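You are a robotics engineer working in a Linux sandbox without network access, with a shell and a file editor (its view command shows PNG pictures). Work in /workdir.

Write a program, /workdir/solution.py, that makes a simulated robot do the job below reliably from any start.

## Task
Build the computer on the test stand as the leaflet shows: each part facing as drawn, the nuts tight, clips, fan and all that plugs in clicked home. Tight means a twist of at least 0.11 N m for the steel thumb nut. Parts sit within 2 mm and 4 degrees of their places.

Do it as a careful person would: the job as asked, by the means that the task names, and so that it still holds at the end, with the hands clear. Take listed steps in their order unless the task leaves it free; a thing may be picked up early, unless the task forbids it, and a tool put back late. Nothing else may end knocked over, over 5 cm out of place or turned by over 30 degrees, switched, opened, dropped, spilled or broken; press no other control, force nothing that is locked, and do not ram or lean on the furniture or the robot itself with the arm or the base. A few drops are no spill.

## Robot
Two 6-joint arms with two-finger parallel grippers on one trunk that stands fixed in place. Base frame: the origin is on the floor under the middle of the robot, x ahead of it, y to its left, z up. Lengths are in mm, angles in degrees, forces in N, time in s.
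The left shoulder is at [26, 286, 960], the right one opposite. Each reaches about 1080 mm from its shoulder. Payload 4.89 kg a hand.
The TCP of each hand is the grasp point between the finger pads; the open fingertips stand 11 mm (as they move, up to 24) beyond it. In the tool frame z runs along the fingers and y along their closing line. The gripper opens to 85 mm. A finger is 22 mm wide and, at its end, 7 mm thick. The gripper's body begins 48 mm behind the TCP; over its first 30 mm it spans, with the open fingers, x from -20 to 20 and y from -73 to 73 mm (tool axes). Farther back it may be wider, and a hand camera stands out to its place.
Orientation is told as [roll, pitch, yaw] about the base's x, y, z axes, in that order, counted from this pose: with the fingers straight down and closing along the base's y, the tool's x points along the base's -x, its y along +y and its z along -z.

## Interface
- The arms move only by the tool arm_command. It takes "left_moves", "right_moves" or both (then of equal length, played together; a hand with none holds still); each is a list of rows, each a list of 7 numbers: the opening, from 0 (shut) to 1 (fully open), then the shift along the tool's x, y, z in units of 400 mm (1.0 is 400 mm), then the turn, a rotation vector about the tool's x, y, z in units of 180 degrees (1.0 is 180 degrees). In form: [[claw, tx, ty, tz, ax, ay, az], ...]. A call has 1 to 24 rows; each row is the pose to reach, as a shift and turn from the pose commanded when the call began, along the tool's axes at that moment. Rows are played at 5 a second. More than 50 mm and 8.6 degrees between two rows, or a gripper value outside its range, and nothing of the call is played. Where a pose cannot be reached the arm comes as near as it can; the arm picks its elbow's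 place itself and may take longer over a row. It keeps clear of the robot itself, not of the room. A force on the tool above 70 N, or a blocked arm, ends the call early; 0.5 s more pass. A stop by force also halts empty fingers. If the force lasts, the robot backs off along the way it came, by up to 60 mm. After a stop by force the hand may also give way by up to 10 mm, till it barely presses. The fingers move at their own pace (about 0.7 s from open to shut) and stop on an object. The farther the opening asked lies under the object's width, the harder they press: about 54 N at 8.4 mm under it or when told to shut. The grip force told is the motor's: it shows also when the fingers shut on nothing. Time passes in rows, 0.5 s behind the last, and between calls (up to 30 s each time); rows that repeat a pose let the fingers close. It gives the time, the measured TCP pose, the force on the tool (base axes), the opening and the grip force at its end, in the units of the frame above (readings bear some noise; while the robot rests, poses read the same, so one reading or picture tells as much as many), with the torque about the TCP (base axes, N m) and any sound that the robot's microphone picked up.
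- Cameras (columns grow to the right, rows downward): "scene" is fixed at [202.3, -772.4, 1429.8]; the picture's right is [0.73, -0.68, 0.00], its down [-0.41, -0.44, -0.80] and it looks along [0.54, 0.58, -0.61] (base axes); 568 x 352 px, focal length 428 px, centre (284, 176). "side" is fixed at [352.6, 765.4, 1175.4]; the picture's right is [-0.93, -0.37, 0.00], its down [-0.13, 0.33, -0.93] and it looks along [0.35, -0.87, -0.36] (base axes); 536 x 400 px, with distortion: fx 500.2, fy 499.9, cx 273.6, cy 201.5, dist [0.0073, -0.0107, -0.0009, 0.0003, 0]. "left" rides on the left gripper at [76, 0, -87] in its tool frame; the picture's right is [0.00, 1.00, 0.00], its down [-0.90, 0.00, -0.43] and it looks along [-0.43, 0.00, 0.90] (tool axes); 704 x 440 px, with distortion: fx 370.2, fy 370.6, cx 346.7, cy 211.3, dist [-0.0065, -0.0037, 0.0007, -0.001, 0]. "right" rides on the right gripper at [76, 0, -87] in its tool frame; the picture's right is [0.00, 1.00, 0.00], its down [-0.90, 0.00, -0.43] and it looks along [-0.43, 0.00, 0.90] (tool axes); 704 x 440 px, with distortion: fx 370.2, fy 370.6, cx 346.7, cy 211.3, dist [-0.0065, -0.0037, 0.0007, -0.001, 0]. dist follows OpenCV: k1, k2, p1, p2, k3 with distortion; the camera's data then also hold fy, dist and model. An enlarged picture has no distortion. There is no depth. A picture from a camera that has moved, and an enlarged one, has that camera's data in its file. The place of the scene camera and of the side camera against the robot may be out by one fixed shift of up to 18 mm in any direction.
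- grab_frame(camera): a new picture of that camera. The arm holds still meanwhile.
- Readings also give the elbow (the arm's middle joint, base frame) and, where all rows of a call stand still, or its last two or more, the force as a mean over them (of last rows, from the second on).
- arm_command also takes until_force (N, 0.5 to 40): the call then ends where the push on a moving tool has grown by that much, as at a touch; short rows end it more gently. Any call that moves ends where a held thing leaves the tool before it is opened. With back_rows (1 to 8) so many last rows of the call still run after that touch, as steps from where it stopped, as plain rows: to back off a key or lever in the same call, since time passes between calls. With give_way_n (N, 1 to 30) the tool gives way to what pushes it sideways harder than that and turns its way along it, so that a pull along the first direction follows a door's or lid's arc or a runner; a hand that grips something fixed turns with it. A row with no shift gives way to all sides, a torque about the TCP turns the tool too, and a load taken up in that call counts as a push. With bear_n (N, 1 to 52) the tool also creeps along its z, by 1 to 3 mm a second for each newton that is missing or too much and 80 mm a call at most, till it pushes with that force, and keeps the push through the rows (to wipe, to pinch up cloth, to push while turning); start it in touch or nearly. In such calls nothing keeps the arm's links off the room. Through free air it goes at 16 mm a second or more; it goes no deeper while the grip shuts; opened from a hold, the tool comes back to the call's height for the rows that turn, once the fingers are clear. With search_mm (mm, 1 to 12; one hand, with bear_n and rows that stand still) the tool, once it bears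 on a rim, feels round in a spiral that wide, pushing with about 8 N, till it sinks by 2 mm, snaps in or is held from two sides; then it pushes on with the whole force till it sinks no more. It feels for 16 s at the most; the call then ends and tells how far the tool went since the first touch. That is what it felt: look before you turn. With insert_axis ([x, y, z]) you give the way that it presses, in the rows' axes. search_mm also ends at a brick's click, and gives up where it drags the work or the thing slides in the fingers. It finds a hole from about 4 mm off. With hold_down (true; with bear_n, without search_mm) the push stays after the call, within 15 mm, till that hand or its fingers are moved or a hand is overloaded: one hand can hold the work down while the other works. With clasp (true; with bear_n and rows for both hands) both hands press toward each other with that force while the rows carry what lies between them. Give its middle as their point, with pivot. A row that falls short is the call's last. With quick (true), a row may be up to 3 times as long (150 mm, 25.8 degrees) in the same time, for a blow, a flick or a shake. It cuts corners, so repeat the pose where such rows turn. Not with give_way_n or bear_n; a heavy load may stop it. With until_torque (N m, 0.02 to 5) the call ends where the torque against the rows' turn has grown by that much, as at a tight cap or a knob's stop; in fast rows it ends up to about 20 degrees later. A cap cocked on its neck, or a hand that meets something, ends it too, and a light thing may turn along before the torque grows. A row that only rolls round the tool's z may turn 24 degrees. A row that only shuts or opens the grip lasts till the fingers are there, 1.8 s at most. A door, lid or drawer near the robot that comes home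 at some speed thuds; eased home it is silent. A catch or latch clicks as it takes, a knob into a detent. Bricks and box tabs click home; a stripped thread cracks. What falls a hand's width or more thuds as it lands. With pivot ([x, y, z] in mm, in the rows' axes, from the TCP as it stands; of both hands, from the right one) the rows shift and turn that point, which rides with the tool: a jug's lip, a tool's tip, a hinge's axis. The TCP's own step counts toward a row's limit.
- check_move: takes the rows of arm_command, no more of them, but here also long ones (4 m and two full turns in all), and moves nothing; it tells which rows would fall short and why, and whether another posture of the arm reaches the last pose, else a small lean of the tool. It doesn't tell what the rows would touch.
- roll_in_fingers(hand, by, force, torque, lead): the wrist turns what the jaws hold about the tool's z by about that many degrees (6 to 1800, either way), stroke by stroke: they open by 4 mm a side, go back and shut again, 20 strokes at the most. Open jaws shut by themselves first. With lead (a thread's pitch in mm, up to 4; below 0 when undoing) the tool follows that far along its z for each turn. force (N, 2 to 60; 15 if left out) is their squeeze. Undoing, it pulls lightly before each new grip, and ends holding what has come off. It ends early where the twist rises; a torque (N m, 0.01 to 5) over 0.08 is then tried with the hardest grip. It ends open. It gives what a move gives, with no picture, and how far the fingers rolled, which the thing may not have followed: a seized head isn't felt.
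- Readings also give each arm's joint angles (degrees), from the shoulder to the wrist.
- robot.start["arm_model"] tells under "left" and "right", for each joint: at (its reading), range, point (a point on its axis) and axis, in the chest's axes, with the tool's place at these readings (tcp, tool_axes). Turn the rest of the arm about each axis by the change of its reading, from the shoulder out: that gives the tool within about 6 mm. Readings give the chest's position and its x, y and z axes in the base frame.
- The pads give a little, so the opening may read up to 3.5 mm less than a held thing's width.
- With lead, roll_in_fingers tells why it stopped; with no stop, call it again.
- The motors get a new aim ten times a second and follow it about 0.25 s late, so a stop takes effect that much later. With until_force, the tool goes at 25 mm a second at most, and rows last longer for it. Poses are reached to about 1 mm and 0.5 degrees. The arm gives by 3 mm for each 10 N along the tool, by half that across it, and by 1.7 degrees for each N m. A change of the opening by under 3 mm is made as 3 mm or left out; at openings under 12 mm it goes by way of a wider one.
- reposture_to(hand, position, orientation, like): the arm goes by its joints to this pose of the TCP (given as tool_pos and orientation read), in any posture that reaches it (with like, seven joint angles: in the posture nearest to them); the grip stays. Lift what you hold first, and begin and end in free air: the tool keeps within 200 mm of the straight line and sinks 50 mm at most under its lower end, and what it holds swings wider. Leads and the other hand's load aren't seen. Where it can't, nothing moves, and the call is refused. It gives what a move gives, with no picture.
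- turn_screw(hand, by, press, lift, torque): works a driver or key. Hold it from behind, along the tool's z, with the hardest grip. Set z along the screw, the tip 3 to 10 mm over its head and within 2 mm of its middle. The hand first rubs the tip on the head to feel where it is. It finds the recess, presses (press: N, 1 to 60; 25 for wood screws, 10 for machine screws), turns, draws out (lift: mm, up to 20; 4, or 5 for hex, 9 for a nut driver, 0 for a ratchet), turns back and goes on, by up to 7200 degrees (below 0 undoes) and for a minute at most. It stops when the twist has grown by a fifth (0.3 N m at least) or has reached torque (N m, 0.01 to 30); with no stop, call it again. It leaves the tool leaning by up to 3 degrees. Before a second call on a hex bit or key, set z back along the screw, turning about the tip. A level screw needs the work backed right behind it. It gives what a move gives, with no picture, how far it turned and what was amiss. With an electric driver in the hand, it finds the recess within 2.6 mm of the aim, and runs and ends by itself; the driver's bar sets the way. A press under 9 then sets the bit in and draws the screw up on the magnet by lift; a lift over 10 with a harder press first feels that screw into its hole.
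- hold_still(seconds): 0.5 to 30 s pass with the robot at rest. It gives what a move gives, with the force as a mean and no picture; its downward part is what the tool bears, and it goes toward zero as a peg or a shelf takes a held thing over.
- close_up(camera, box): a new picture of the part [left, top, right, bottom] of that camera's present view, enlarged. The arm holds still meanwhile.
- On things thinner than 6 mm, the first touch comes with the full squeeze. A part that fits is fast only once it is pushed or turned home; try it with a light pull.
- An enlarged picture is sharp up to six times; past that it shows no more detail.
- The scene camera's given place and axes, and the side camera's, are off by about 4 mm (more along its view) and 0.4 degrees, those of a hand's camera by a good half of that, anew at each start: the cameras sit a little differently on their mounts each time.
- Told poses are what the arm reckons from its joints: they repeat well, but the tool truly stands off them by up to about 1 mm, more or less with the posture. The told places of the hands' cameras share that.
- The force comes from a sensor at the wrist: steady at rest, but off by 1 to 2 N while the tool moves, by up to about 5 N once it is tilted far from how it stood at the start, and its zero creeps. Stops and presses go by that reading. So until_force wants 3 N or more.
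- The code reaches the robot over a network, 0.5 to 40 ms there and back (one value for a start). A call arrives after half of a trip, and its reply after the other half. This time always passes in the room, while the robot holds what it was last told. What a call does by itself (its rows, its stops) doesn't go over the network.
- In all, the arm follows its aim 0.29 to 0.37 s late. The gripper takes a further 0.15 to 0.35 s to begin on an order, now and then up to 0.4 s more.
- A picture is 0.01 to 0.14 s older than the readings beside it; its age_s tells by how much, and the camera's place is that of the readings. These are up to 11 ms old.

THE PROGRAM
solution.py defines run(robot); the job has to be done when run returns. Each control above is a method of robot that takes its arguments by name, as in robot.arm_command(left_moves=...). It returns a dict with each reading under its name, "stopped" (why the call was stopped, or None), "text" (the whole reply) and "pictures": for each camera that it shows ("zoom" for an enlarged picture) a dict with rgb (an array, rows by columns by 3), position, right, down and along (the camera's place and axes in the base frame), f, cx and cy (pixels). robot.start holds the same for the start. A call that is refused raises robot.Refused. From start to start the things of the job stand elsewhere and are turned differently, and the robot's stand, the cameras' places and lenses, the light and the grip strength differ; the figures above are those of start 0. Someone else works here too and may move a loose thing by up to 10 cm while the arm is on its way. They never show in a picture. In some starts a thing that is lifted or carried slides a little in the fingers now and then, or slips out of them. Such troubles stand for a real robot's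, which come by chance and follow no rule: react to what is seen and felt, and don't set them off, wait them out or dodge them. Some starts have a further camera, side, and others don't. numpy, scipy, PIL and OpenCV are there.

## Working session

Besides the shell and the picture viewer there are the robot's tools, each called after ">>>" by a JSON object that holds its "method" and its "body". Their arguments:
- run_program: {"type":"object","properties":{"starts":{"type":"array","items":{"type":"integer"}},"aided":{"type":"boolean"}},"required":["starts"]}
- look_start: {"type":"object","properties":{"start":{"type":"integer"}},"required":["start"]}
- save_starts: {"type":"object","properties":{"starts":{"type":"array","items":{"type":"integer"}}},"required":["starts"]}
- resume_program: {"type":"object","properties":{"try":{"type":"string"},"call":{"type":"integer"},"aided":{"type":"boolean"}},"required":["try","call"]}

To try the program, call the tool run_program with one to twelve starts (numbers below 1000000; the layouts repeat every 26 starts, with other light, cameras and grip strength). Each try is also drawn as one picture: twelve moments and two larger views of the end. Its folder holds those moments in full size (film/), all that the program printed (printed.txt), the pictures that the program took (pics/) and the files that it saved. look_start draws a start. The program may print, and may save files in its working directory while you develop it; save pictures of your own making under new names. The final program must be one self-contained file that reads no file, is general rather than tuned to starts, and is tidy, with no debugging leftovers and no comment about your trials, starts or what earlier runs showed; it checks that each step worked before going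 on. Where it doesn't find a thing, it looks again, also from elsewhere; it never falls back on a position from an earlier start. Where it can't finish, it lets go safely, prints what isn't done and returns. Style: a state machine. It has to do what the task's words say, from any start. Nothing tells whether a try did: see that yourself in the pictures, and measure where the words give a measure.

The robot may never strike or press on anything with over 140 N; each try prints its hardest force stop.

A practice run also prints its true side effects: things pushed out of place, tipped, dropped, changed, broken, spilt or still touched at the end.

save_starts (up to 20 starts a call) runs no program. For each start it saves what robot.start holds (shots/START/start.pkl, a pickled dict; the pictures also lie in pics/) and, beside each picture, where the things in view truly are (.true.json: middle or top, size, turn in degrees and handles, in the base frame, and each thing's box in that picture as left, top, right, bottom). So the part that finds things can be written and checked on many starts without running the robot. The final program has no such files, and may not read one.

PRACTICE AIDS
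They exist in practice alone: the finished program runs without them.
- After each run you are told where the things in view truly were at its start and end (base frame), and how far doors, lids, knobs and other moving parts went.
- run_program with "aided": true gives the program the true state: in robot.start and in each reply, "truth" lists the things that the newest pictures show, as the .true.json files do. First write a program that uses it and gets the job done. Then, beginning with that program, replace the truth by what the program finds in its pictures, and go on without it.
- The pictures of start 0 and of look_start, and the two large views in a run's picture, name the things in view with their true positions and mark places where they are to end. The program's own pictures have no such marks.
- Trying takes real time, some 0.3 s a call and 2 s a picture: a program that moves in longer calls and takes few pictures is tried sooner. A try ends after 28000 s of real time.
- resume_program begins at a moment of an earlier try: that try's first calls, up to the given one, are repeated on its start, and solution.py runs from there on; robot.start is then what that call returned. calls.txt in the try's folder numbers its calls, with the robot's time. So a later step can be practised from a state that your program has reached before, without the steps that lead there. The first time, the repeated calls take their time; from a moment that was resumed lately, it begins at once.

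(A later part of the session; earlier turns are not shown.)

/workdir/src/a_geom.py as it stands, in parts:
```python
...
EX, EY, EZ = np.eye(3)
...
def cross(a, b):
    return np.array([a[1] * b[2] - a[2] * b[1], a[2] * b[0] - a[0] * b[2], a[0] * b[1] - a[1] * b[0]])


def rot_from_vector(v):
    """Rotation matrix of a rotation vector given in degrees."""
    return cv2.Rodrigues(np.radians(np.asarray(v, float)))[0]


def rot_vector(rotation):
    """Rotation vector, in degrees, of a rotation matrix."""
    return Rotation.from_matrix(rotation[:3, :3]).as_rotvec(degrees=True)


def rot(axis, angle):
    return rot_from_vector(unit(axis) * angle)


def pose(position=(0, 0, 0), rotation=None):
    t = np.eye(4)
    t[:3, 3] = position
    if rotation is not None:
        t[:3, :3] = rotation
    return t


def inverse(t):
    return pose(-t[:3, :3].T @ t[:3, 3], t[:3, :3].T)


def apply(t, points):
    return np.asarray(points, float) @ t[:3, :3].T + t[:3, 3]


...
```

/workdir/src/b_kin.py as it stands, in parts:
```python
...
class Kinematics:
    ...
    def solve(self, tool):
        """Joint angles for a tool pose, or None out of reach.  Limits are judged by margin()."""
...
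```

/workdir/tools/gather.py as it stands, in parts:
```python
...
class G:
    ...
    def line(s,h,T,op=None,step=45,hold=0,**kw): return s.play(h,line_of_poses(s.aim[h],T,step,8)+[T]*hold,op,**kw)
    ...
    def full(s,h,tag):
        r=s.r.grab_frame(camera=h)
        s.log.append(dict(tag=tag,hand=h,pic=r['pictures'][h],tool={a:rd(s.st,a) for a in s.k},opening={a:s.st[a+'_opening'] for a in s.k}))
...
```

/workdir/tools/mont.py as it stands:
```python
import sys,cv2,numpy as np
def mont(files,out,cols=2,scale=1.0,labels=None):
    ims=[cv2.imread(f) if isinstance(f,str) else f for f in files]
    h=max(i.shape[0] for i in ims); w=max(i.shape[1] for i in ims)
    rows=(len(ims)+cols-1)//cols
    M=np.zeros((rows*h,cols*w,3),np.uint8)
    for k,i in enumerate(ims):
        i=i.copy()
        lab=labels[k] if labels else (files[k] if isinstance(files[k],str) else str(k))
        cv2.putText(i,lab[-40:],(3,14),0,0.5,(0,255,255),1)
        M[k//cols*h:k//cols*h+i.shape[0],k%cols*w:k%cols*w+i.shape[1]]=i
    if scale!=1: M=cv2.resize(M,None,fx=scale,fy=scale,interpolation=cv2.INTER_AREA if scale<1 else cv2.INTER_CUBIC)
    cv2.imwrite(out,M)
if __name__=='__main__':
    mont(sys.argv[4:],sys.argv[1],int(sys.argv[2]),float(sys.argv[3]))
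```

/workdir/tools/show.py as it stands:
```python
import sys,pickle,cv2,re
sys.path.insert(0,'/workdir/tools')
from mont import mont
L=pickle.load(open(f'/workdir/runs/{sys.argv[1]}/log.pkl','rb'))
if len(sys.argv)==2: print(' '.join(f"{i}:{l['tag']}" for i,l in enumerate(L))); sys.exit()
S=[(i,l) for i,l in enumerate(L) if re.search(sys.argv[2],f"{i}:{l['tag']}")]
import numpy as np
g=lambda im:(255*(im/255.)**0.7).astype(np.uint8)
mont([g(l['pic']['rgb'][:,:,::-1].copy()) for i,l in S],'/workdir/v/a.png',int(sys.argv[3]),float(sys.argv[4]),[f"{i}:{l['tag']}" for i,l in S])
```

View /workdir/v/b.png

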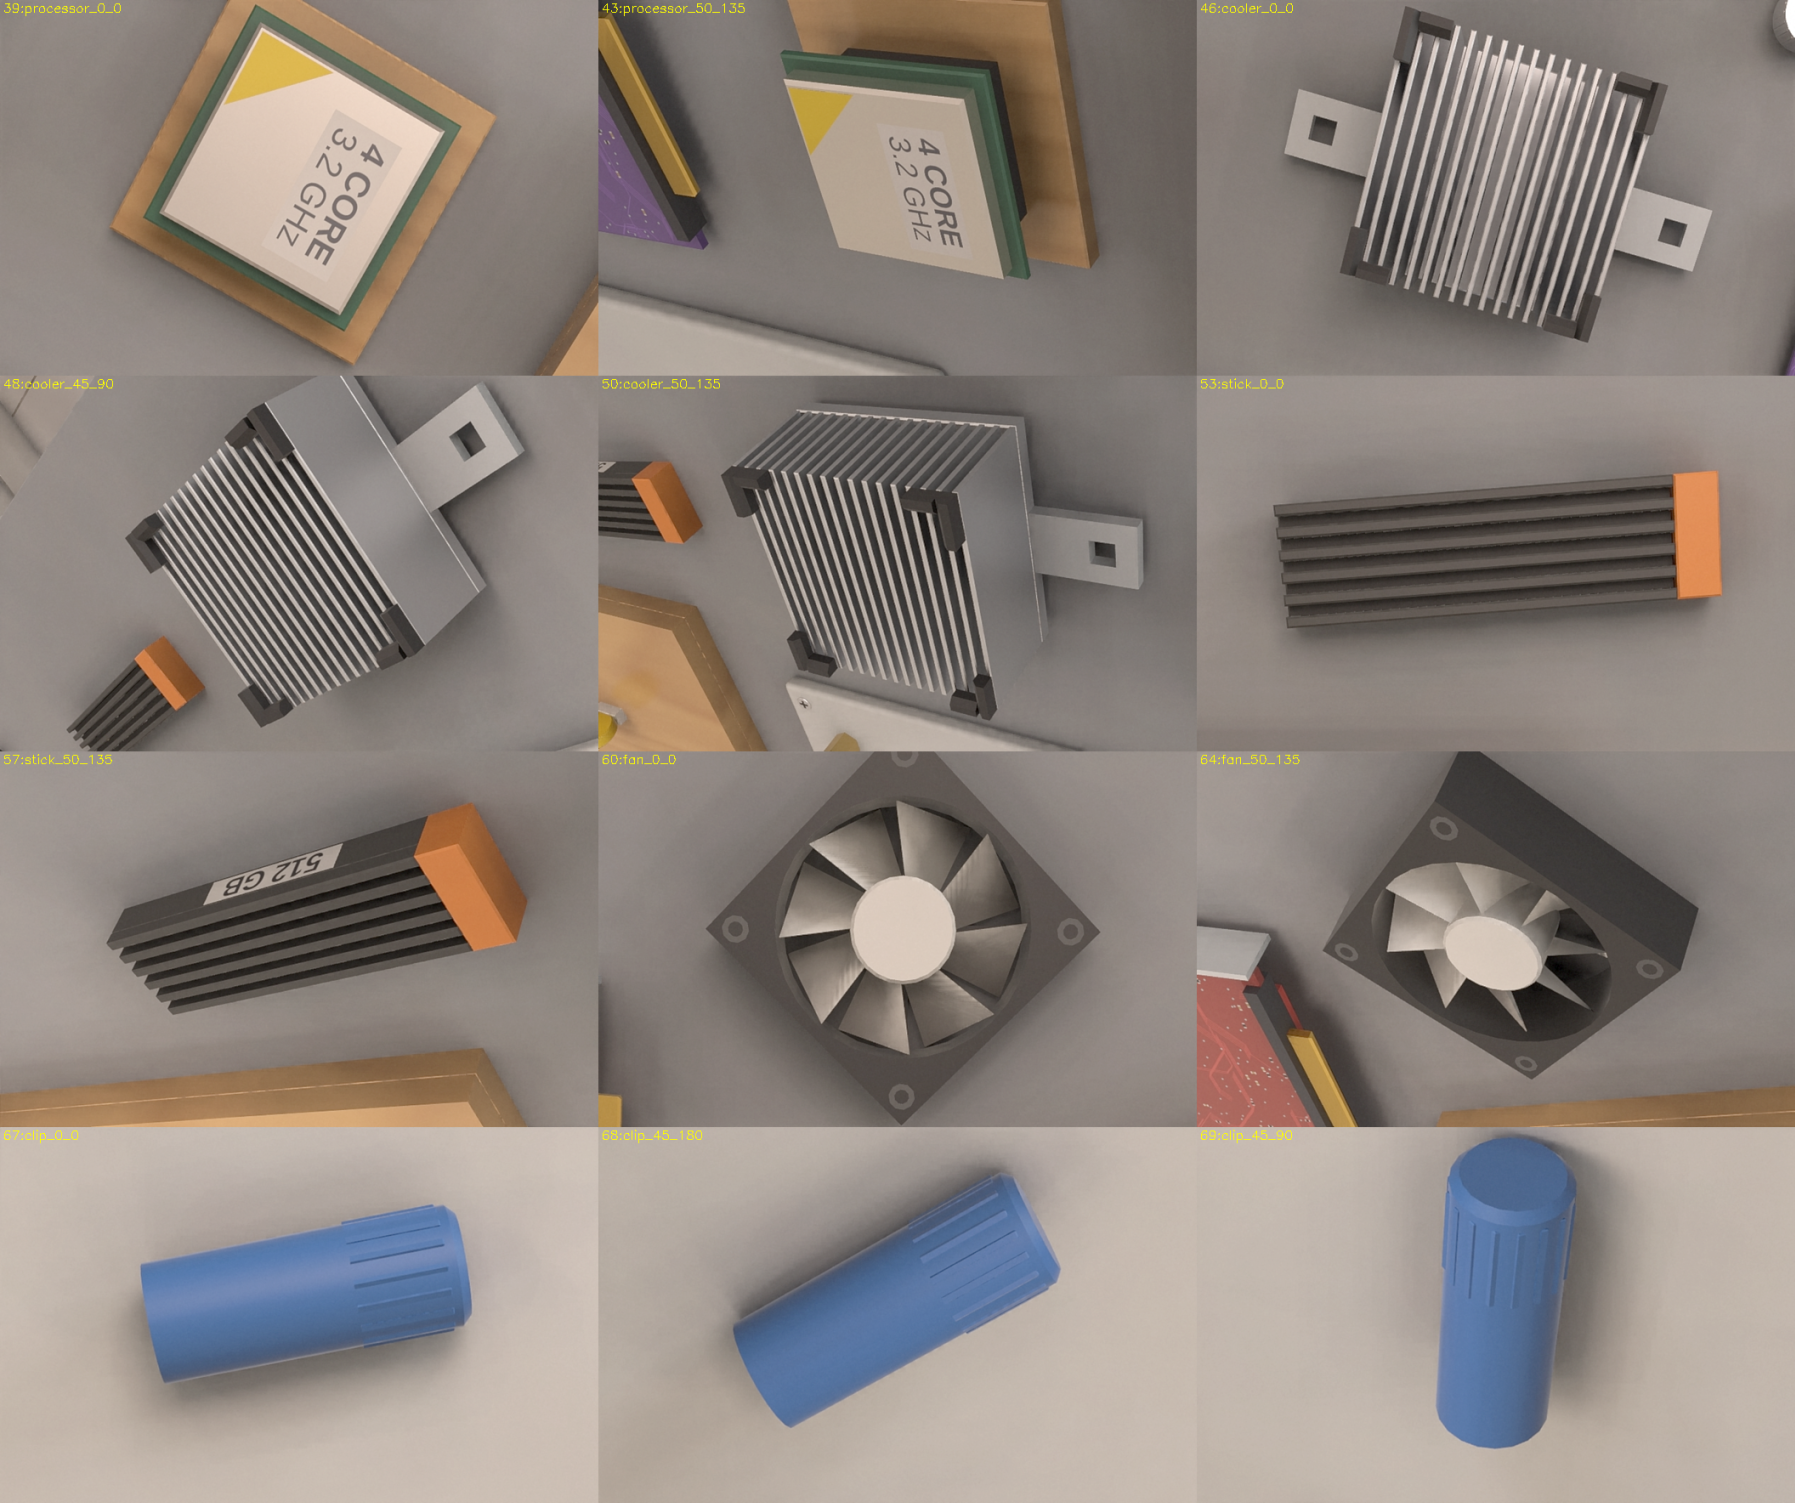

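View /workdir/v/a.png

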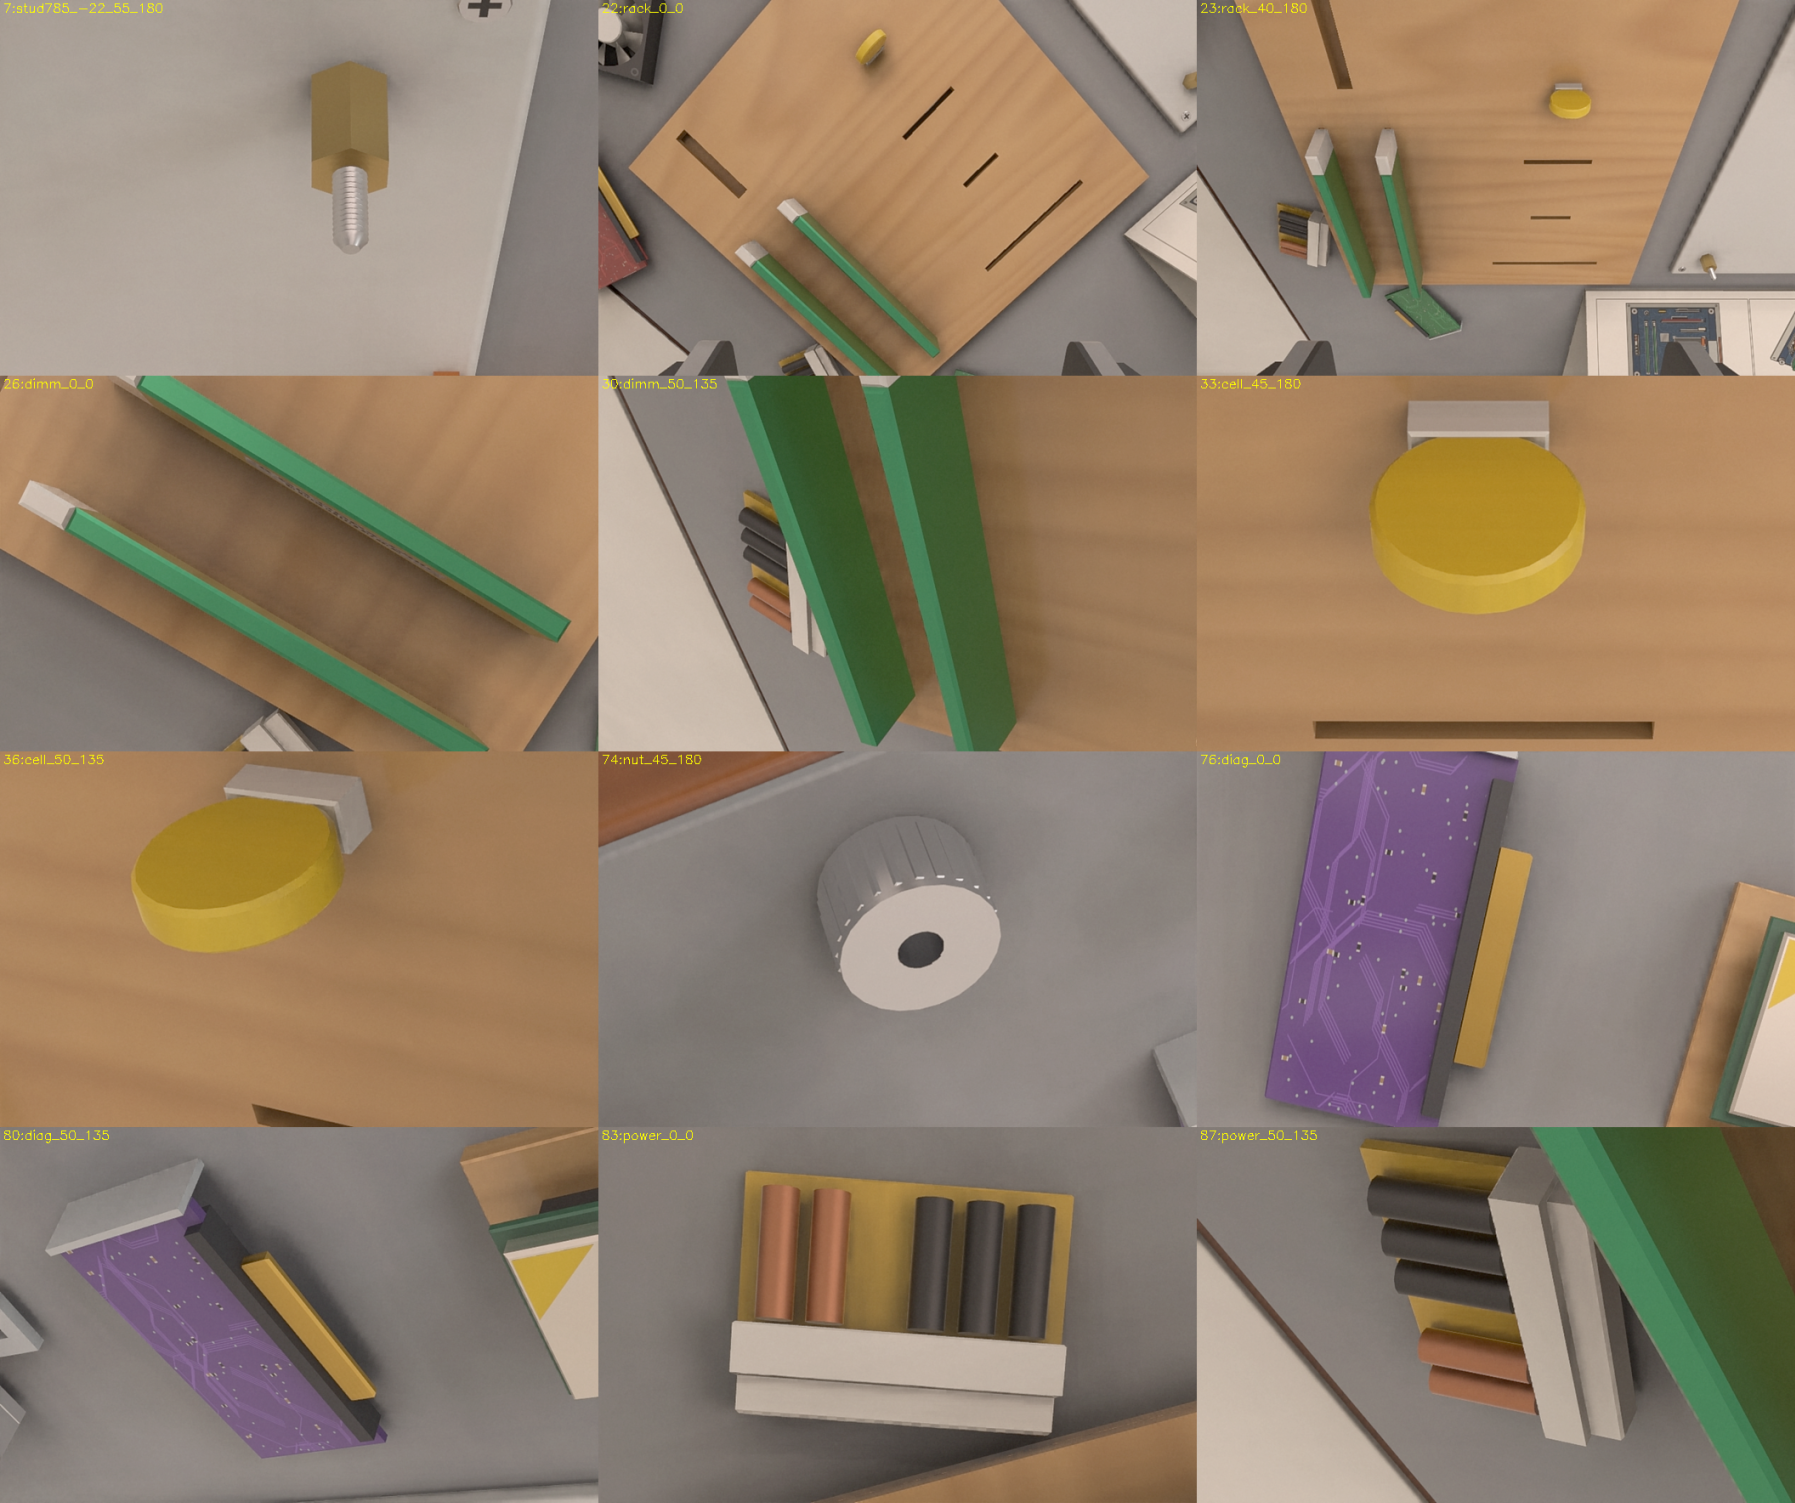

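```bash
cd /workdir; cat > tools/ortho.py <<'E'
import pickle,sys
exec(open('/workdir/src/a_geom.py').read())
def load(run): return pickle.load(open(f'/workdir/runs/{run}/log.pkl','rb'))
def proj(pic,P):
    d=P-pic['position']; z=d@pic['along']
    return pic['cx']+pic['f']*(d@pic['right'])/z, pic['cy']+pic['f']*(d@pic['down'])/z
def ortho(pics,F,plane,level,ur,vr,s,step=10,gamma=0.7):
    """F frame; plane 'xy','xz','yz'"""
    iu,iv=['xyz'.index(c) for c in plane]; iw=3-iu-iv
    u=np.arange(ur[0],ur[1],1/s); v=np.arange(vr[1],vr[0],-1/s)
    P=np.zeros((len(v),len(u),3)); P[...,iu]=u[None]; P[...,iv]=v[:,None]; P[...,iw]=level
    P=apply(F,P); out=np.zeros(P.shape,np.uint8); best=np.full(P.shape[:2],1e9)
    for pic in pics:
        x,y=proj(pic,P); h,w=pic['rgb'].shape[:2]
        im=cv2.remap(pic['rgb'][:,:,::-1].copy(),x.astype(np.float32),y.astype(np.float32),cv2.INTER_CUBIC)
        d=np.hypot(x-w/2,y-h/2); ok=(x>0)&(x<w-1)&(y>0)&(y<h-1)&(d<best)
        out[ok]=im[ok]; best[ok]=d[ok]
    out=(255*(out/255.)**gamma).astype(np.uint8); o=out.copy()
    for a in np.arange(np.ceil(ur[0]/step)*step,ur[1],step):
        X=int(round((a-ur[0])*s)); cv2.line(o,(X,0),(X,o.shape[0]),(0,255,255),1)
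    for a in np.arange(np.ceil(vr[0]/step)*step,vr[1],step):
        Y=int(round((vr[1]-a)*s)); cv2.line(o,(0,Y),(o.shape[1],Y),(0,255,255),1)
    out=cv2.addWeighted(out,0.75,o,0.25,0)
    for a in np.arange(np.ceil(ur[0]/step)*step,ur[1],step): cv2.putText(out,'%d'%a,(int((a-ur[0])*s)-8,o.shape[0]-4),0,0.38,(0,0,255),1)
    for a in np.arange(np.ceil(vr[0]/step)*step,vr[1],step): cv2.putText(out,'%d'%a,(1,int((vr[1]-a)*s)+4),0,0.38,(0,0,255),1)
    return out
def pack(ims,out,W=1800):
    rows=[[]]
    for i in ims:
        if sum(j.shape[1]+4 for j in rows[-1])+i.shape[1]>W and rows[-1]: rows.append([])
        rows[-1].append(i)
    H=sum(max(j.shape[0] for j in r)+4 for r in rows); M=np.zeros((H,max(sum(j.shape[1]+4 for j in r) for r in rows),3),np.uint8); y=0
    for r in rows:
        x=0
        for j in r: M[y:y+j.shape[0],x:x+j.shape[1]]=j; x+=j.shape[1]+4
        y+=max(j.shape[0] for j in r)+4
    cv2.imwrite(out,M)
E
python3 - <<'E'
exec(open('/workdir/tools/ortho.py').read())
L=load('010_start2')
F=pose([885,155,756],rot(EZ,-90))
im=ortho([l['pic'] for l in L if l['tag'].endswith('_0_0') and l['tag'].startswith('mb') and l['tag']!='mb_0_0'],F,'xy',3,(-120,120),(-100,100),7)
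pack([im],'v/a.png')
E
python3 tools/show.py 010_start2 '^(10|16|22|33|39|44):' 3 0.9; cp v/a.png v/b.png; python3 - <<'E'
exec(open('/workdir/tools/ortho.py').read())
L=load('010_start2')
F=pose([885,155,756],rot(EZ,-90))
im=ortho([L[0]['pic']],F,'xy',0,(-120,120),(-100,100),7)
pack([im],'v/a.png')
E
```

```text
(no output)
```

View /workdir/v/a.png

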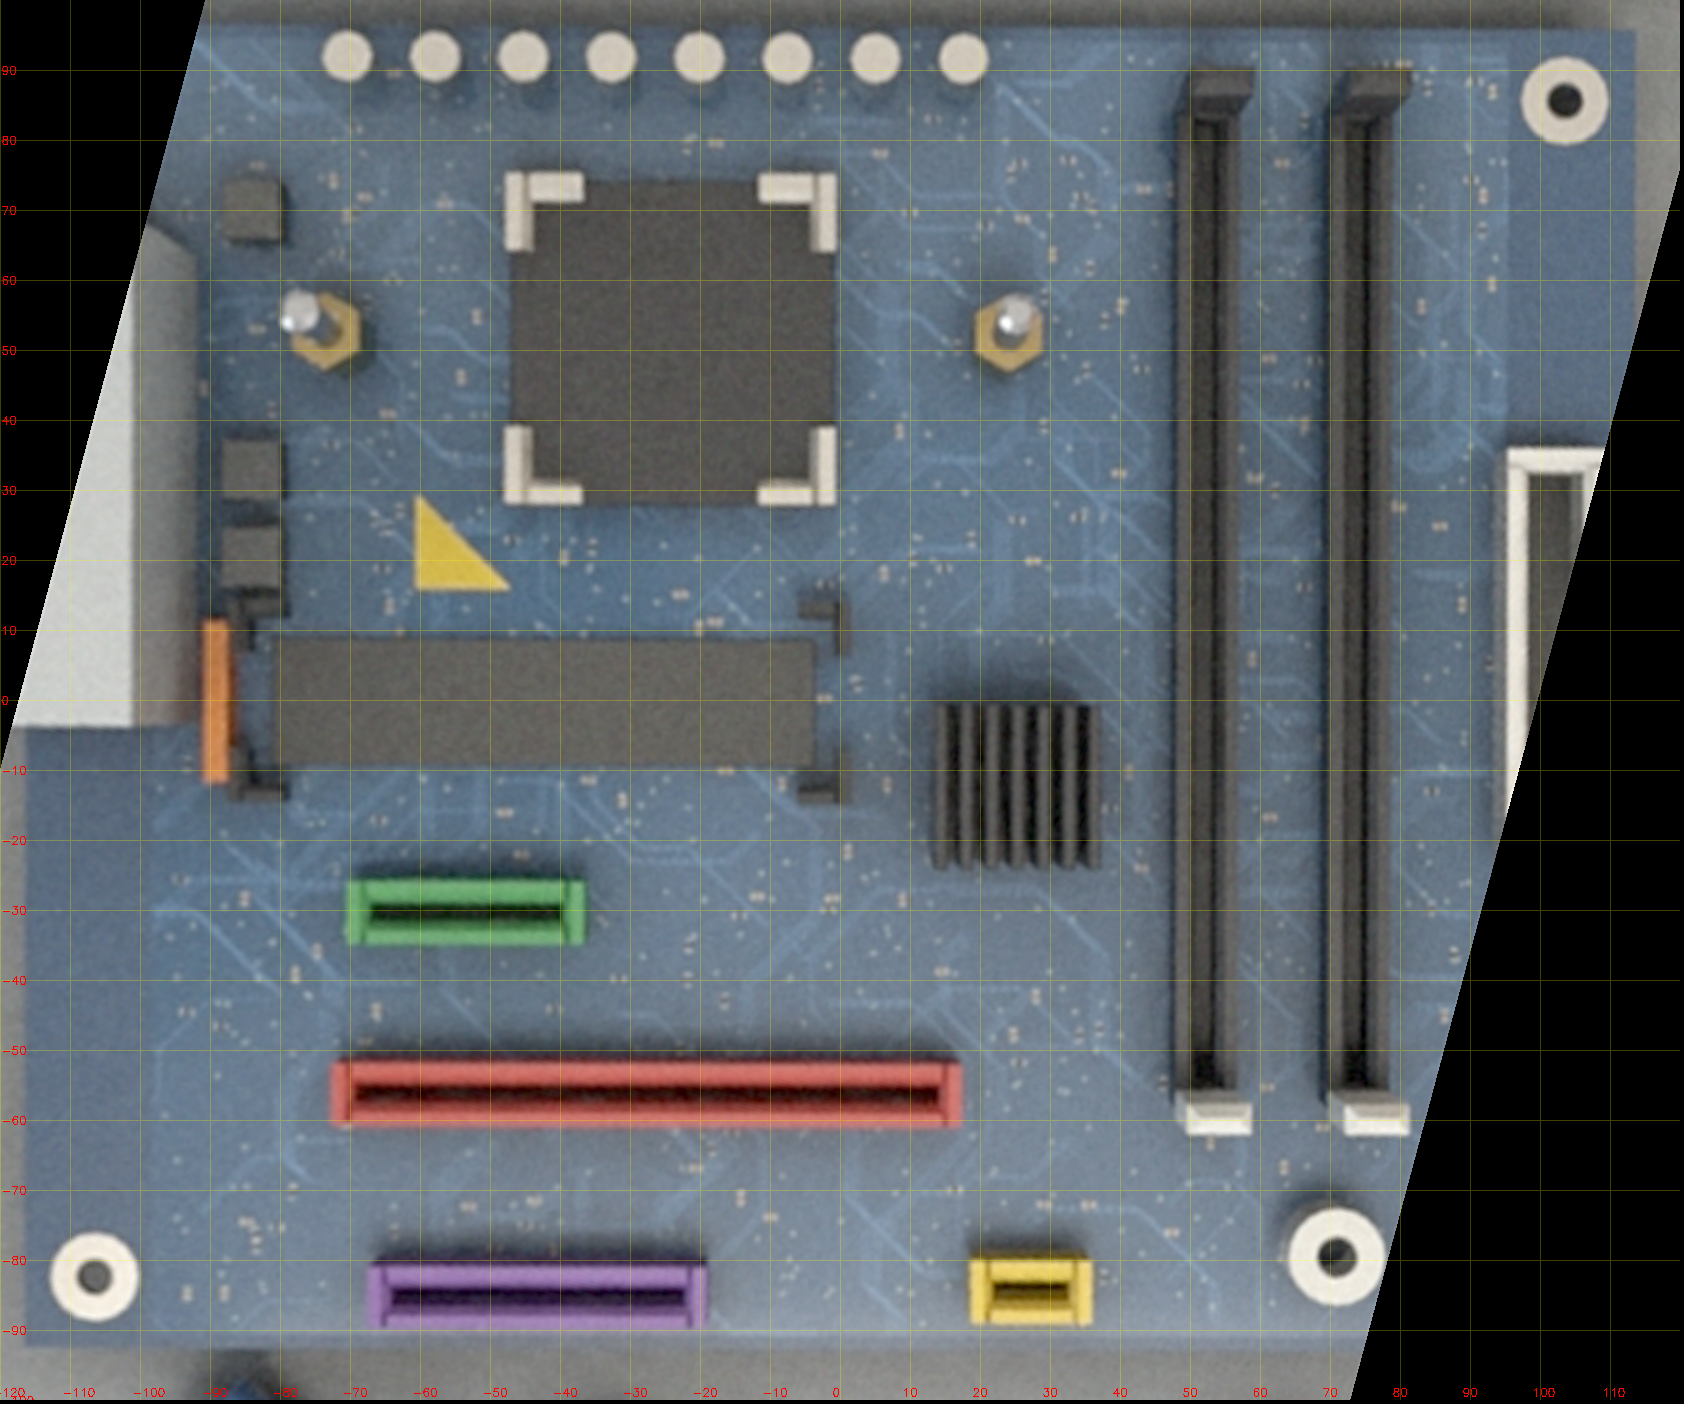

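View /workdir/v/b.png

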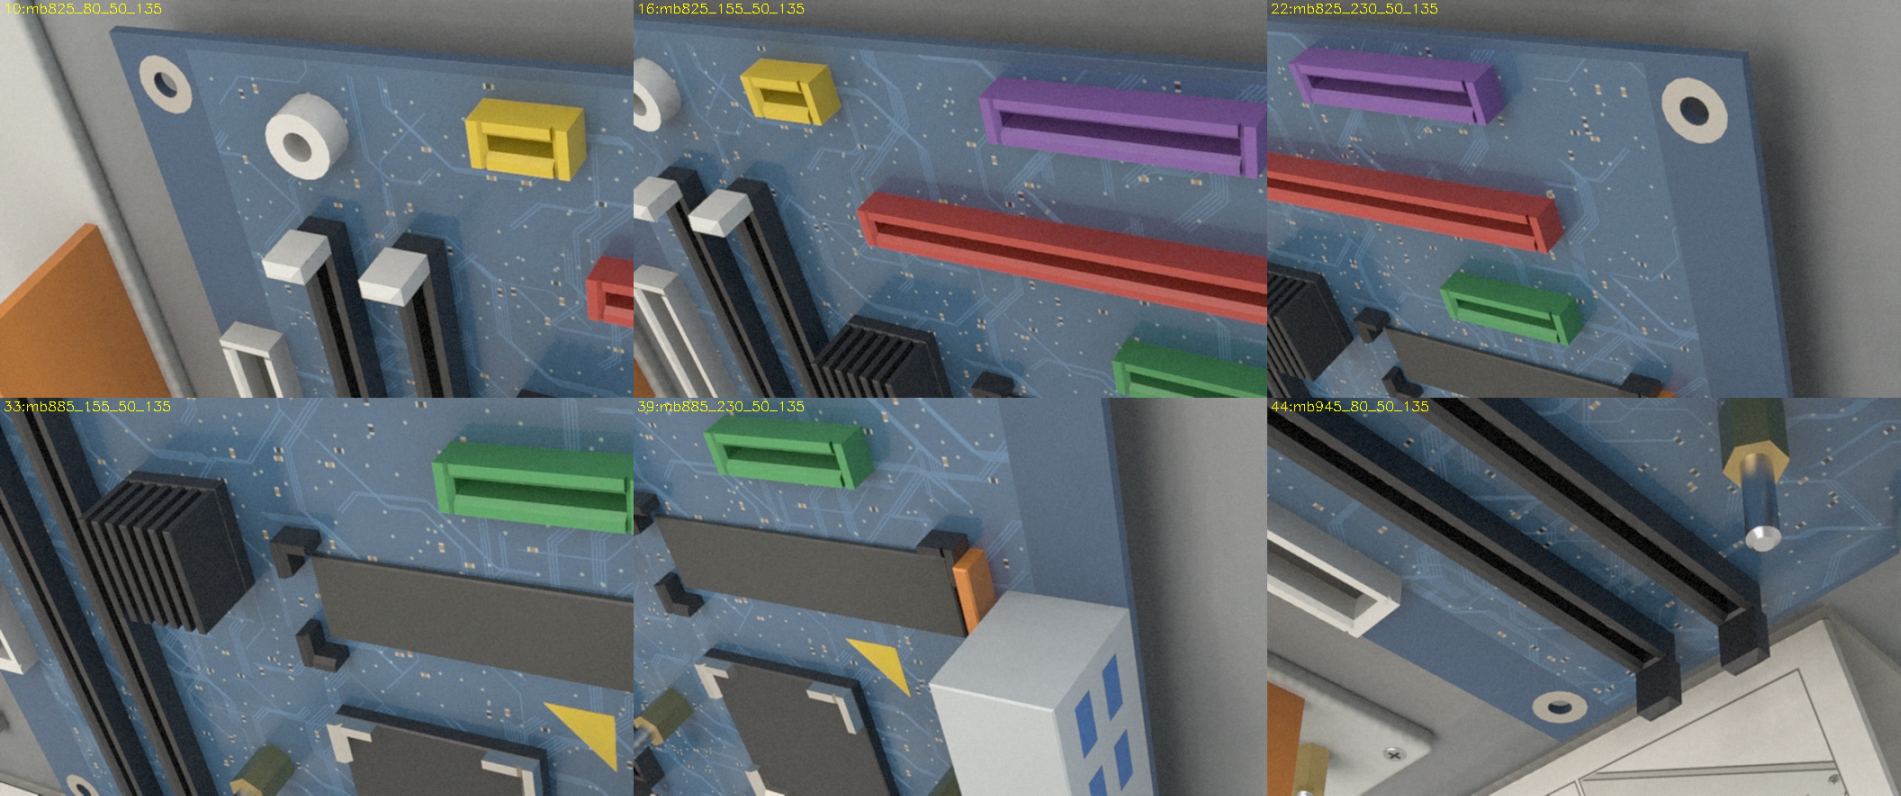

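```bash
cd /workdir; cat > src/c_solid.py <<'E'


# ----------------------------------------------------------------------------
# Shapes: every thing is a set of coloured convex solids.
# ----------------------------------------------------------------------------

class Solid:
    """A convex solid spanned between two polygons with equally many corners."""

    def __init__(self, lower, upper, colour, smooth=False):
        lower, upper = np.asarray(lower, float), np.asarray(upper, float)
        count = len(lower)
        self.colour = np.asarray(colour, float)
        self.vertices = np.vstack([lower, upper])
        ring, after = np.arange(count), np.roll(np.arange(count), -1)
        caps = [np.cross(p - p.mean(0), p[after] - p.mean(0)).sum(0) for p in (lower, upper)]
        normals = np.vstack([np.cross(upper[after] - lower, upper - lower[after]), caps])
        anchors = np.vstack([lower, lower[:1], upper[:1]])
        normals /= np.linalg.norm(normals, axis=1, keepdims=True)
        normals *= np.sign(np.sum(normals * (anchors - self.vertices.mean(0)), axis=1))[:, None]
        self.normals, self.offsets = normals, np.sum(normals * anchors, axis=1)
        self.edge_ends = np.stack([np.vstack([lower, upper, lower]), np.vstack([lower[after], upper[after], upper])], 1)
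        faces = np.stack([np.tile(ring, 3), np.r_[[count] * count, [count + 1] * count, np.roll(ring, 1)]], 1)
        self.edge_normals = normals[faces]
        self.edge_smooth = np.r_[np.zeros(2 * count, bool), np.full(count, smooth)]


def extrude(axis, span, polygon, colour, smooth=False, far_polygon=None):
    """A prism along axis 'x', 'y' or 'z'; the polygon lists the two other coordinates in their order."""
    index = "xyz".index(axis)
    ends = (polygon, polygon if far_polygon is None else far_polygon)
    lower, upper = (np.insert(np.asarray(p, float), index, level, axis=1) for p, level in zip(ends, span))
    return Solid(lower, upper, colour, smooth)


def box(xs, ys, zs, colour):
    return extrude("z", zs, [(xs[0], ys[0]), (xs[1], ys[0]), (xs[1], ys[1]), (xs[0], ys[1])], colour)


def about(middle, size):
    return middle - size / 2, middle + size / 2


def cylinder(axis, span, centre, diameter, colour, far_diameter=None, sides=24):
    angles = (np.arange(sides) + 0.5) * 2 * np.pi / sides
    circle = np.column_stack([np.cos(angles), np.sin(angles)]) / 2
    far = diameter if far_diameter is None else far_diameter
    return extrude(axis, span, circle * diameter + centre, colour, sides > 8, circle * far + centre)


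def wall(axis, span, inner, outer, zs, lead, colour):
    """A socket's wall along axis 'x' or 'y' with a lead-in (width, depth) at its inner top edge."""
    top_inner = inner + math.copysign(lead[0], outer - inner)
    profile = [(outer, zs[0]), (inner, zs[0]), (inner, zs[1] - lead[1]), (top_inner, zs[1]), (outer, zs[1])]
    return extrude(axis, span, profile, colour)


def socket(centre, inner, outer, zs, lead, colour, corners=None):
    """Four walls round a rectangular pocket; with corners, only wall pieces that long at each corner."""
    solids = []
    for along, axis in enumerate("xy"):
        across = 1 - along
        low, high = about(centre[along], outer[along])
        spans = [(low, high)] if corners is None else [(low, low + corners[along]), (high - corners[along], high)]
        for span, sign in itertools.product(spans, (-0.5, 0.5)):
            solids.append(wall(axis, span, centre[across] + sign * inner[across],
                               centre[across] + sign * outer[across], zs, lead, colour))
    return solids


class Shape:
    """Solids for the eye, and boxes (x, y and z spans) for keeping clear."""

    def __init__(self, solids, hull=None):
        self.solids = solids
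        self.colours = np.array([s.colour for s in solids])
        self.edge_ends = np.concatenate([s.edge_ends for s in solids])
        self.edge_normals = np.concatenate([s.edge_normals for s in solids])
        self.edge_smooth = np.concatenate([s.edge_smooth for s in solids])
        self.vertices = np.concatenate([s.vertices for s in solids])
        self.first_vertex = np.cumsum([0] + [len(s.vertices) for s in solids[:-1]])
        self.low, self.high = self.vertices.min(0), self.vertices.max(0)
        self.centre = (self.low + self.high) / 2
        self.radius = float(np.linalg.norm(self.vertices - self.centre, axis=1).max())
        spans = np.array(hull if hull is not None else [list(zip(self.low, self.high))], float)
        self.box_centres, self.box_halves = spans.mean(2), np.abs(spans[:, :, 1] - spans[:, :, 0]) / 2


def trace(bodies, view, pixels):
    """Cast the rays of pixels into bodies, a list of (shape, pose).

    Gives for each ray the depth, the body's index (-1 for none), the colour and the normal of what it meets.
    """
    count = len(pixels)
    depth, owner = np.full(count, np.inf), np.full(count, -1)
    colour, normal = np.zeros((count, 3)), np.zeros((count, 3))
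    rays = view.rays(pixels)
    for index, (shape, placed) in enumerate(bodies):
        corners, corner_depth = view.project(apply(placed, shape.vertices))
        behind = np.minimum.reduceat(corner_depth, shape.first_vertex) < 5
        low = np.minimum.reduceat(corners, shape.first_vertex)
        high = np.maximum.reduceat(corners, shape.first_vertex)
        near = ((pixels[:, 0] >= low[:, :1]) & (pixels[:, 0] <= high[:, :1])
                & (pixels[:, 1] >= low[:, 1:]) & (pixels[:, 1] <= high[:, 1:]) & ~behind[:, None])
        origin = apply(inverse(placed), view.position)
        local = rays @ placed[:3, :3]
        for number in np.flatnonzero(near.any(1)):
            solid, which = shape.solids[number], np.flatnonzero(near[number])
            slope = local[which] @ solid.normals.T
            slope[np.abs(slope) < 1e-9] = 1e-9
            crossing = (solid.offsets - solid.normals @ origin) / slope
            entering = np.where(slope < 0, crossing, -np.inf)
            face = entering.argmax(1)
            enter = entering[np.arange(len(which)), face]
            hit = (enter < np.where(slope > 0, crossing, np.inf).min(1)) & (enter < depth[which]) & (enter > 0)
            which = which[hit]
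            depth[which], owner[which], colour[which] = enter[hit], index, solid.colour
            normal[which] = solid.normals[face[hit]] @ placed[:3, :3].T
    return depth, owner, colour, normal
E
cat > src/e_fit.py <<'E'


# ----------------------------------------------------------------------------
# Pictures, and fitting shapes to their edges.
# ----------------------------------------------------------------------------

def colour_features(rgb):
    """Log brightness, and two colour ratios that shading leaves alone."""
    logs = np.log(np.maximum(np.asarray(rgb, np.float32), 0) + np.float32(12))
    red, green, blue = logs[..., 0], logs[..., 1], logs[..., 2]
    return np.stack([(red + green + blue) / 3, red - green, (red + green) / 2 - blue], -1)


class View:
    """One undistorted picture with its camera; camera is the pose of right, down and along."""

    def __init__(self, rgb, focal, centre, camera):
        self.rgb, self.focal, self.centre, self.camera = rgb, focal, np.asarray(centre, float), camera
        self.height, self.width = rgb.shape[:2]
        self.blockers = []
        self.mount = None
        self.tool = None
        self._features = {}

    @property
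    def position(self):
        return self.camera[:3, 3]

    def project(self, points):
        local = (np.asarray(points, float) - self.position) @ self.camera[:3, :3]
        depth = local[..., 2]
        return self.centre + self.focal * local[..., :2] / np.maximum(depth, 1.0)[..., None], depth

    def rays(self, pixels):
        flat = (np.asarray(pixels, float) - self.centre) / self.focal
        return np.concatenate([flat, np.ones(flat.shape[:-1] + (1,))], -1) @ self.camera[:3, :3].T

    def on_level(self, pixels, level):
        rays = self.rays(pixels)
        return self.position + rays * ((level - self.position[2]) / np.minimum(rays[..., 2:], -1e-3))

    def holds(self, pixels, border=0):
        return ((pixels[..., 0] >= border) & (pixels[..., 0] <= self.width - 1 - border)
                & (pixels[..., 1] >= border) & (pixels[..., 1] <= self.height - 1 - border))

    def scale_at(self, point):
        """Pixels to the millimetre at a point."""
        return self.focal / max(float((point - self.position) @ self.camera[:3, 2]), 20.0)

    def features(self, stride=1):
        if stride not in self._features:
            self._features[stride] = colour_features(cv2.GaussianBlur(self.rgb, (0, 0), 0.8 * stride))
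        return self._features[stride]

    def sample(self, pixels, stride=1):
        grid = pixels.astype(np.float32).reshape(len(pixels), -1, 2)
        values = cv2.remap(self.features(stride), grid, None, cv2.INTER_LINEAR, borderMode=cv2.BORDER_REPLICATE)
        return values.reshape(pixels.shape[:-1] + (3,))


def expected_features(colour, normal):
    """Features of a surface colour under light from above."""
    return colour_features(colour * (0.72 + 0.28 * normal[:, 2:]))


def colour_match(seen, expected):
    """From 1 for a colour as expected down to 0; shade and gloss are allowed for."""
    tint = np.linalg.norm(expected[..., 1:], axis=-1)
    scale = np.clip(np.sum(seen[..., 1:] * expected[..., 1:], -1) / np.maximum(tint ** 2, 1e-3), 0.6, 1.25)
    off_colour = np.sum((seen[..., 1:] - scale[..., None] * expected[..., 1:]) ** 2, -1) / (0.10 + 0.10 * tint) ** 2
    off_brightness = np.maximum(np.abs(seen[..., 0] - expected[..., 0]) - 0.15, 0) ** 2 / 0.35 ** 2
    return np.exp(-0.5 * (off_colour + off_brightness))


class EdgeSamples:
    """Points on the edges that a placed shape shows in a view, with the evidence found across each."""

    def __init__(self, shape, placed, view, reach, others=(), budget=500, region=None):
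        self.view = view
        pixels_per_mm = view.scale_at(apply(placed, shape.centre) if region is None else region[0])
        self.stride = int(min(4, max(1, math.ceil(reach * pixels_per_mm / 16))))
        self._place(shape, placed, budget, region)
        if len(self.points):
            self._keep_visible([(shape, placed)] + list(others) + view.blockers)
        self.count = len(self.points)
        if self.count:
            self._measure(int(min(24, max(4, reach * pixels_per_mm / self.stride))))

    def _place(self, shape, placed, budget, region):
        view = self.view
        eye = apply(inverse(placed), view.position)
        facing = np.einsum("efk,ek->ef", shape.edge_normals, eye - shape.edge_ends.mean(1)) > 0
        edges = np.flatnonzero(np.where(shape.edge_smooth, facing[:, 0] != facing[:, 1], facing.any(1)))
        ends = apply(placed, shape.edge_ends[edges])
        pixels, _ = view.project(ends)
        lengths = np.minimum(np.linalg.norm(pixels[:, 1] - pixels[:, 0], axis=1), 4000)
        bounds = np.r_[0, np.cumsum(lengths)]
        marks = np.arange(1.0, bounds[-1], 3.0)
        which = np.searchsorted(bounds, marks) - 1
        share = (marks - bounds[which]) / lengths[which]
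        tangents = (ends[:, 1] - ends[:, 0])[which]
        points = ends[which, 0] + share[:, None] * tangents
        pixels, depth = view.project(points)
        keep = view.holds(pixels, 4) & (depth > 20)
        if region is not None:
            keep &= np.linalg.norm(points - region[0], axis=1) < region[1]
        keep = np.flatnonzero(keep)
        keep = keep[::max(1, len(keep) // (2 * budget))]
        self.edge, self.share = edges[which[keep]], share[keep]
        self.points, self.pixels, self.depth = points[keep], pixels[keep], depth[keep]
        along = view.project(self.points + tangents[keep] * 1e-3)[0] - self.pixels
        along /= np.maximum(np.linalg.norm(along, axis=1, keepdims=True), 1e-12)
        self.across = np.column_stack([-along[:, 1], along[:, 0]])

    def _keep_visible(self, bodies):
        count = len(self.points)
        gap = 1.5 * self.stride
        sides = np.vstack([self.pixels - gap * self.across, self.pixels + gap * self.across])
        depth, owner, colour, normal = trace(bodies, self.view, sides)
        expected = expected_features(colour, normal).reshape(2, count, 3)
        depth, owner, normal = depth.reshape(2, count), owner.reshape(2, count), normal.reshape(2, count, 3)
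        slack = 0.4 + 5 * gap * self.depth / self.view.focal
        behind = np.minimum(depth - self.depth, 1e3)
        keep = (behind.min(0) > -slack) & ((np.abs(behind) < slack) & (owner == 0)).any(0)
        known = owner >= 0
        change = np.linalg.norm(expected[0] - expected[1], axis=1)
        crease = np.sum(normal[0] * normal[1], axis=1) < 0.9
        keep &= ~known.all(0) | (change > 0.08) | crease | (behind.max(0) > 2 * slack + 1)
        self.clear = np.where(known.all(0), np.clip(change / 0.35, 0.25, 1.0), 1.0)[keep]
        self.expected, self.known = expected[:, keep], known[:, keep]
        for name in ("edge", "share", "points", "pixels", "depth", "across"):
            setattr(self, name, getattr(self, name)[keep])

    def _measure(self, steps):
        """Score each place along each sample's cross line as that sample's edge."""
        stride, rim = self.stride, 3
        line = np.arange(-steps - rim, steps + rim + 1) * float(stride)
        along = np.column_stack([self.across[:, 1], -self.across[:, 0]])[:, None] * stride
        pixels = self.pixels[:, None] + line[None, :, None] * self.across[:, None]
        profile = sum(self.view.sample(pixels + k * along, stride) for k in (-1.5, 0, 1.5)) / 3
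        slope = np.linalg.norm(profile[:, 2:] - profile[:, :-2], axis=2)[:, rim - 2:len(line) - rim]
        before, here, after = slope[:, :-2], slope[:, 1:-1], slope[:, 2:]
        peak = (here >= before) & (here > after)
        self.offsets = line[rim:-rim] + stride * peak * 0.5 * (before - after) / np.minimum(before - 2 * here + after, -1e-6)
        floor = 0.02 + 1.5 * float(np.median(slope))
        strength = here ** 2 / (here ** 2 + (1.5 * floor) ** 2) * (here > floor)
        sides = (profile[:, :-2 * rim], profile[:, 2 * rim:])
        match = [colour_match(side, self.expected[k][:, None]) for k, side in enumerate(sides)]
        for k in (0, 1):
            other = colour_match(sides[k], self.expected[1 - k][:, None])
            match[k] = np.where(self.known[k][:, None], match[k], 1 - 0.4 * other)
        self.scores = peak * strength * (0.05 + 0.95 * match[0] * match[1]) * self.view.holds(pixels[:, rim:-rim], 2)

    def pixel_gradient(self):
        """Change of each sample's place along its cross line for a shift of its point."""
        camera = self.view.camera[:3, :3]
        flat = (self.pixels - self.view.centre) / self.view.focal
        local = np.column_stack([self.across, -np.sum(self.across * flat, axis=1)])
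        return (local * (self.view.focal / self.depth)[:, None]) @ camera.T

    def jacobian(self, pivot):
        """The same for a shift of the shape and a turn, in degrees, about a pivot."""
        gradient = self.pixel_gradient()
        return np.hstack([gradient, np.radians(np.cross(self.points - pivot, gradient))])

    def pull(self, predicted, spread):
        """Where each sample's edge most likely lies, and how sure that is."""
        near = self.scores * np.exp(-0.5 * ((self.offsets - predicted[:, None]) / spread) ** 2)
        total = near.sum(1)
        return (near * self.offsets).sum(1) / np.maximum(total, 1e-9), self.clear * total / (total + 0.25)

    def agreement(self, tolerance):
        """For each sample, the score of an edge within the tolerance, in pixels, of its place."""
        return (self.scores * (np.abs(self.offsets) <= tolerance)).max(1)


def moved(placed, change, pivot):
    """The pose after a change of a shift and a turn about a pivot."""
    turn = rot_from_vector(change[3:])
    return pose(pivot + change[:3] + turn @ (placed[:3, 3] - pivot), turn @ placed[:3, :3])


def change_between(start, end, pivot):
    """The change that moved() needs to take start to end."""
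    step = end @ inverse(start)
    return np.r_[apply(step, pivot) - pivot, rot_vector(step)]


def stiffness(shift, turn, axes=None):
    """Information matrix for spreads along and about the given axes (the base's by default)."""
    axes = np.eye(3) if axes is None else axes[:3, :3]
    matrix = np.zeros((6, 6))
    for block, spread in ((slice(0, 3), shift), (slice(3, 6), turn)):
        matrix[block, block] = axes @ np.diag(np.broadcast_to(np.asarray(spread, float), 3) ** -2.0) @ axes.T
    return matrix


def anneal(terms, information, bias, first_spread):
    """Solve for the change that lays samples on edges; terms are (samples, jacobian), spreads in mm."""
    change = np.zeros(len(bias))
    matrix = information
    for spread in np.geomspace(first_spread, first_spread / 3.5, 6):
        matrix, target = information.copy(), bias.copy()
        for samples, jacobian in terms:
            pixels = max(spread * samples.view.focal / float(np.median(samples.depth)), 0.9 * samples.stride)
            found, sureness = samples.pull(jacobian @ change, pixels)
            weight = sureness / pixels ** 2 * min(1.0, 60.0 / samples.count)
            matrix += jacobian.T @ (jacobian * weight[:, None])
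            target += jacobian.T @ (weight * found)
        change = np.linalg.solve(matrix, target)
    return change, matrix


class Fit:
    """The result of fitting: the pose, the share of edges confirmed, and the spread left in mm and degrees."""

    def __init__(self, placed, quality, count, spread):
        self.pose, self.quality, self.count, self.spread = placed, quality, count, spread


def fit_shape(shape, start, views, reach, prior=None, others=(), region=None, budget=500, finest=0.6):
    """Lay a shape's edges on those in the views, from a start that is within reach (mm).

    prior is (pose, information); region is (point, radius) and limits the edges used.
    """
    anchor, information = prior if prior is not None else (start, stiffness(3 * reach, 12))
    placed, matrix = start, information
    reaches = [reach]
    while reaches[-1] > finest:
        reaches.append(max(reaches[-1] * 0.5, finest))
    for reach in reaches:
        pivot = apply(placed, shape.centre) if region is None else region[0]
        found = [EdgeSamples(shape, placed, view, reach, others, budget, region) for view in views]
        terms = [(samples, samples.jacobian(pivot)) for samples in found if samples.count > 3]
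        bias = information @ change_between(placed, anchor, pivot)
        change, matrix = anneal(terms, information, bias, 0.6 * reach)
        placed = moved(placed, change, pivot)
    quality, count = edge_quality(shape, placed, views, others, region, budget, finest / 2)
    return Fit(placed, quality, count, np.sqrt(np.diag(np.linalg.inv(matrix))))


def edge_quality(shape, placed, views, others=(), region=None, budget=500, tolerance=0.3):
    """The share of a placed shape's edges that the views confirm, and the number of samples behind that."""
    total = weight = 0.0
    for view in views:
        samples = EdgeSamples(shape, placed, view, tolerance, others, budget, region)
        if samples.count:
            pixels = max(1.2, tolerance * view.focal / float(np.median(samples.depth)))
            total += float(samples.clear @ np.minimum(samples.agreement(pixels) / 0.5, 1))
            weight += float(samples.clear.sum())
    return total / max(weight, 1.0), int(weight)
E
python3 - <<'E'
exec(open('/workdir/tools/ortho.py').read())
L=load('010_start0'); P=lambda i:[L[i]['pic']]
ims=[ortho(P(0),pose([865,-125,746],rot(EZ,-90)),'xy',0,(-140,140),(-115,115),3.2),
ortho(P(22),pose([865,-390,740],rot(EZ,-90)),'xy',14,(-130,140),(-125,115),3.2),
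ortho(P(46),pose([685,-168,740],rot(EZ,89)),'xy',33,(-60,60),(-36,36),6),
ortho(P(39),pose([699,20,753],rot(EZ,1)),'xy',5,(-32,32),(-32,32),7,5),
ortho(P(60),pose([676,-454,740],rot(EZ,30)),'xy',15,(-32,32),(-32,32),7,5),
ortho(P(53),pose([693,-298,740],rot(EZ,-86)),'xy',10,(-46,46),(-16,16),7,5),
ortho(P(83),pose([924,-538,745],rot(EZ,-109)),'xy',3,(-28,28),(-32,32),7,5),
ortho(P(76),pose([695,-45,745],rot(EZ,-10)),'xy',5,(-45,45),(-28,28),7,5),
]
pack(ims,'v/a.png')
E
```

```text
(no output)
```

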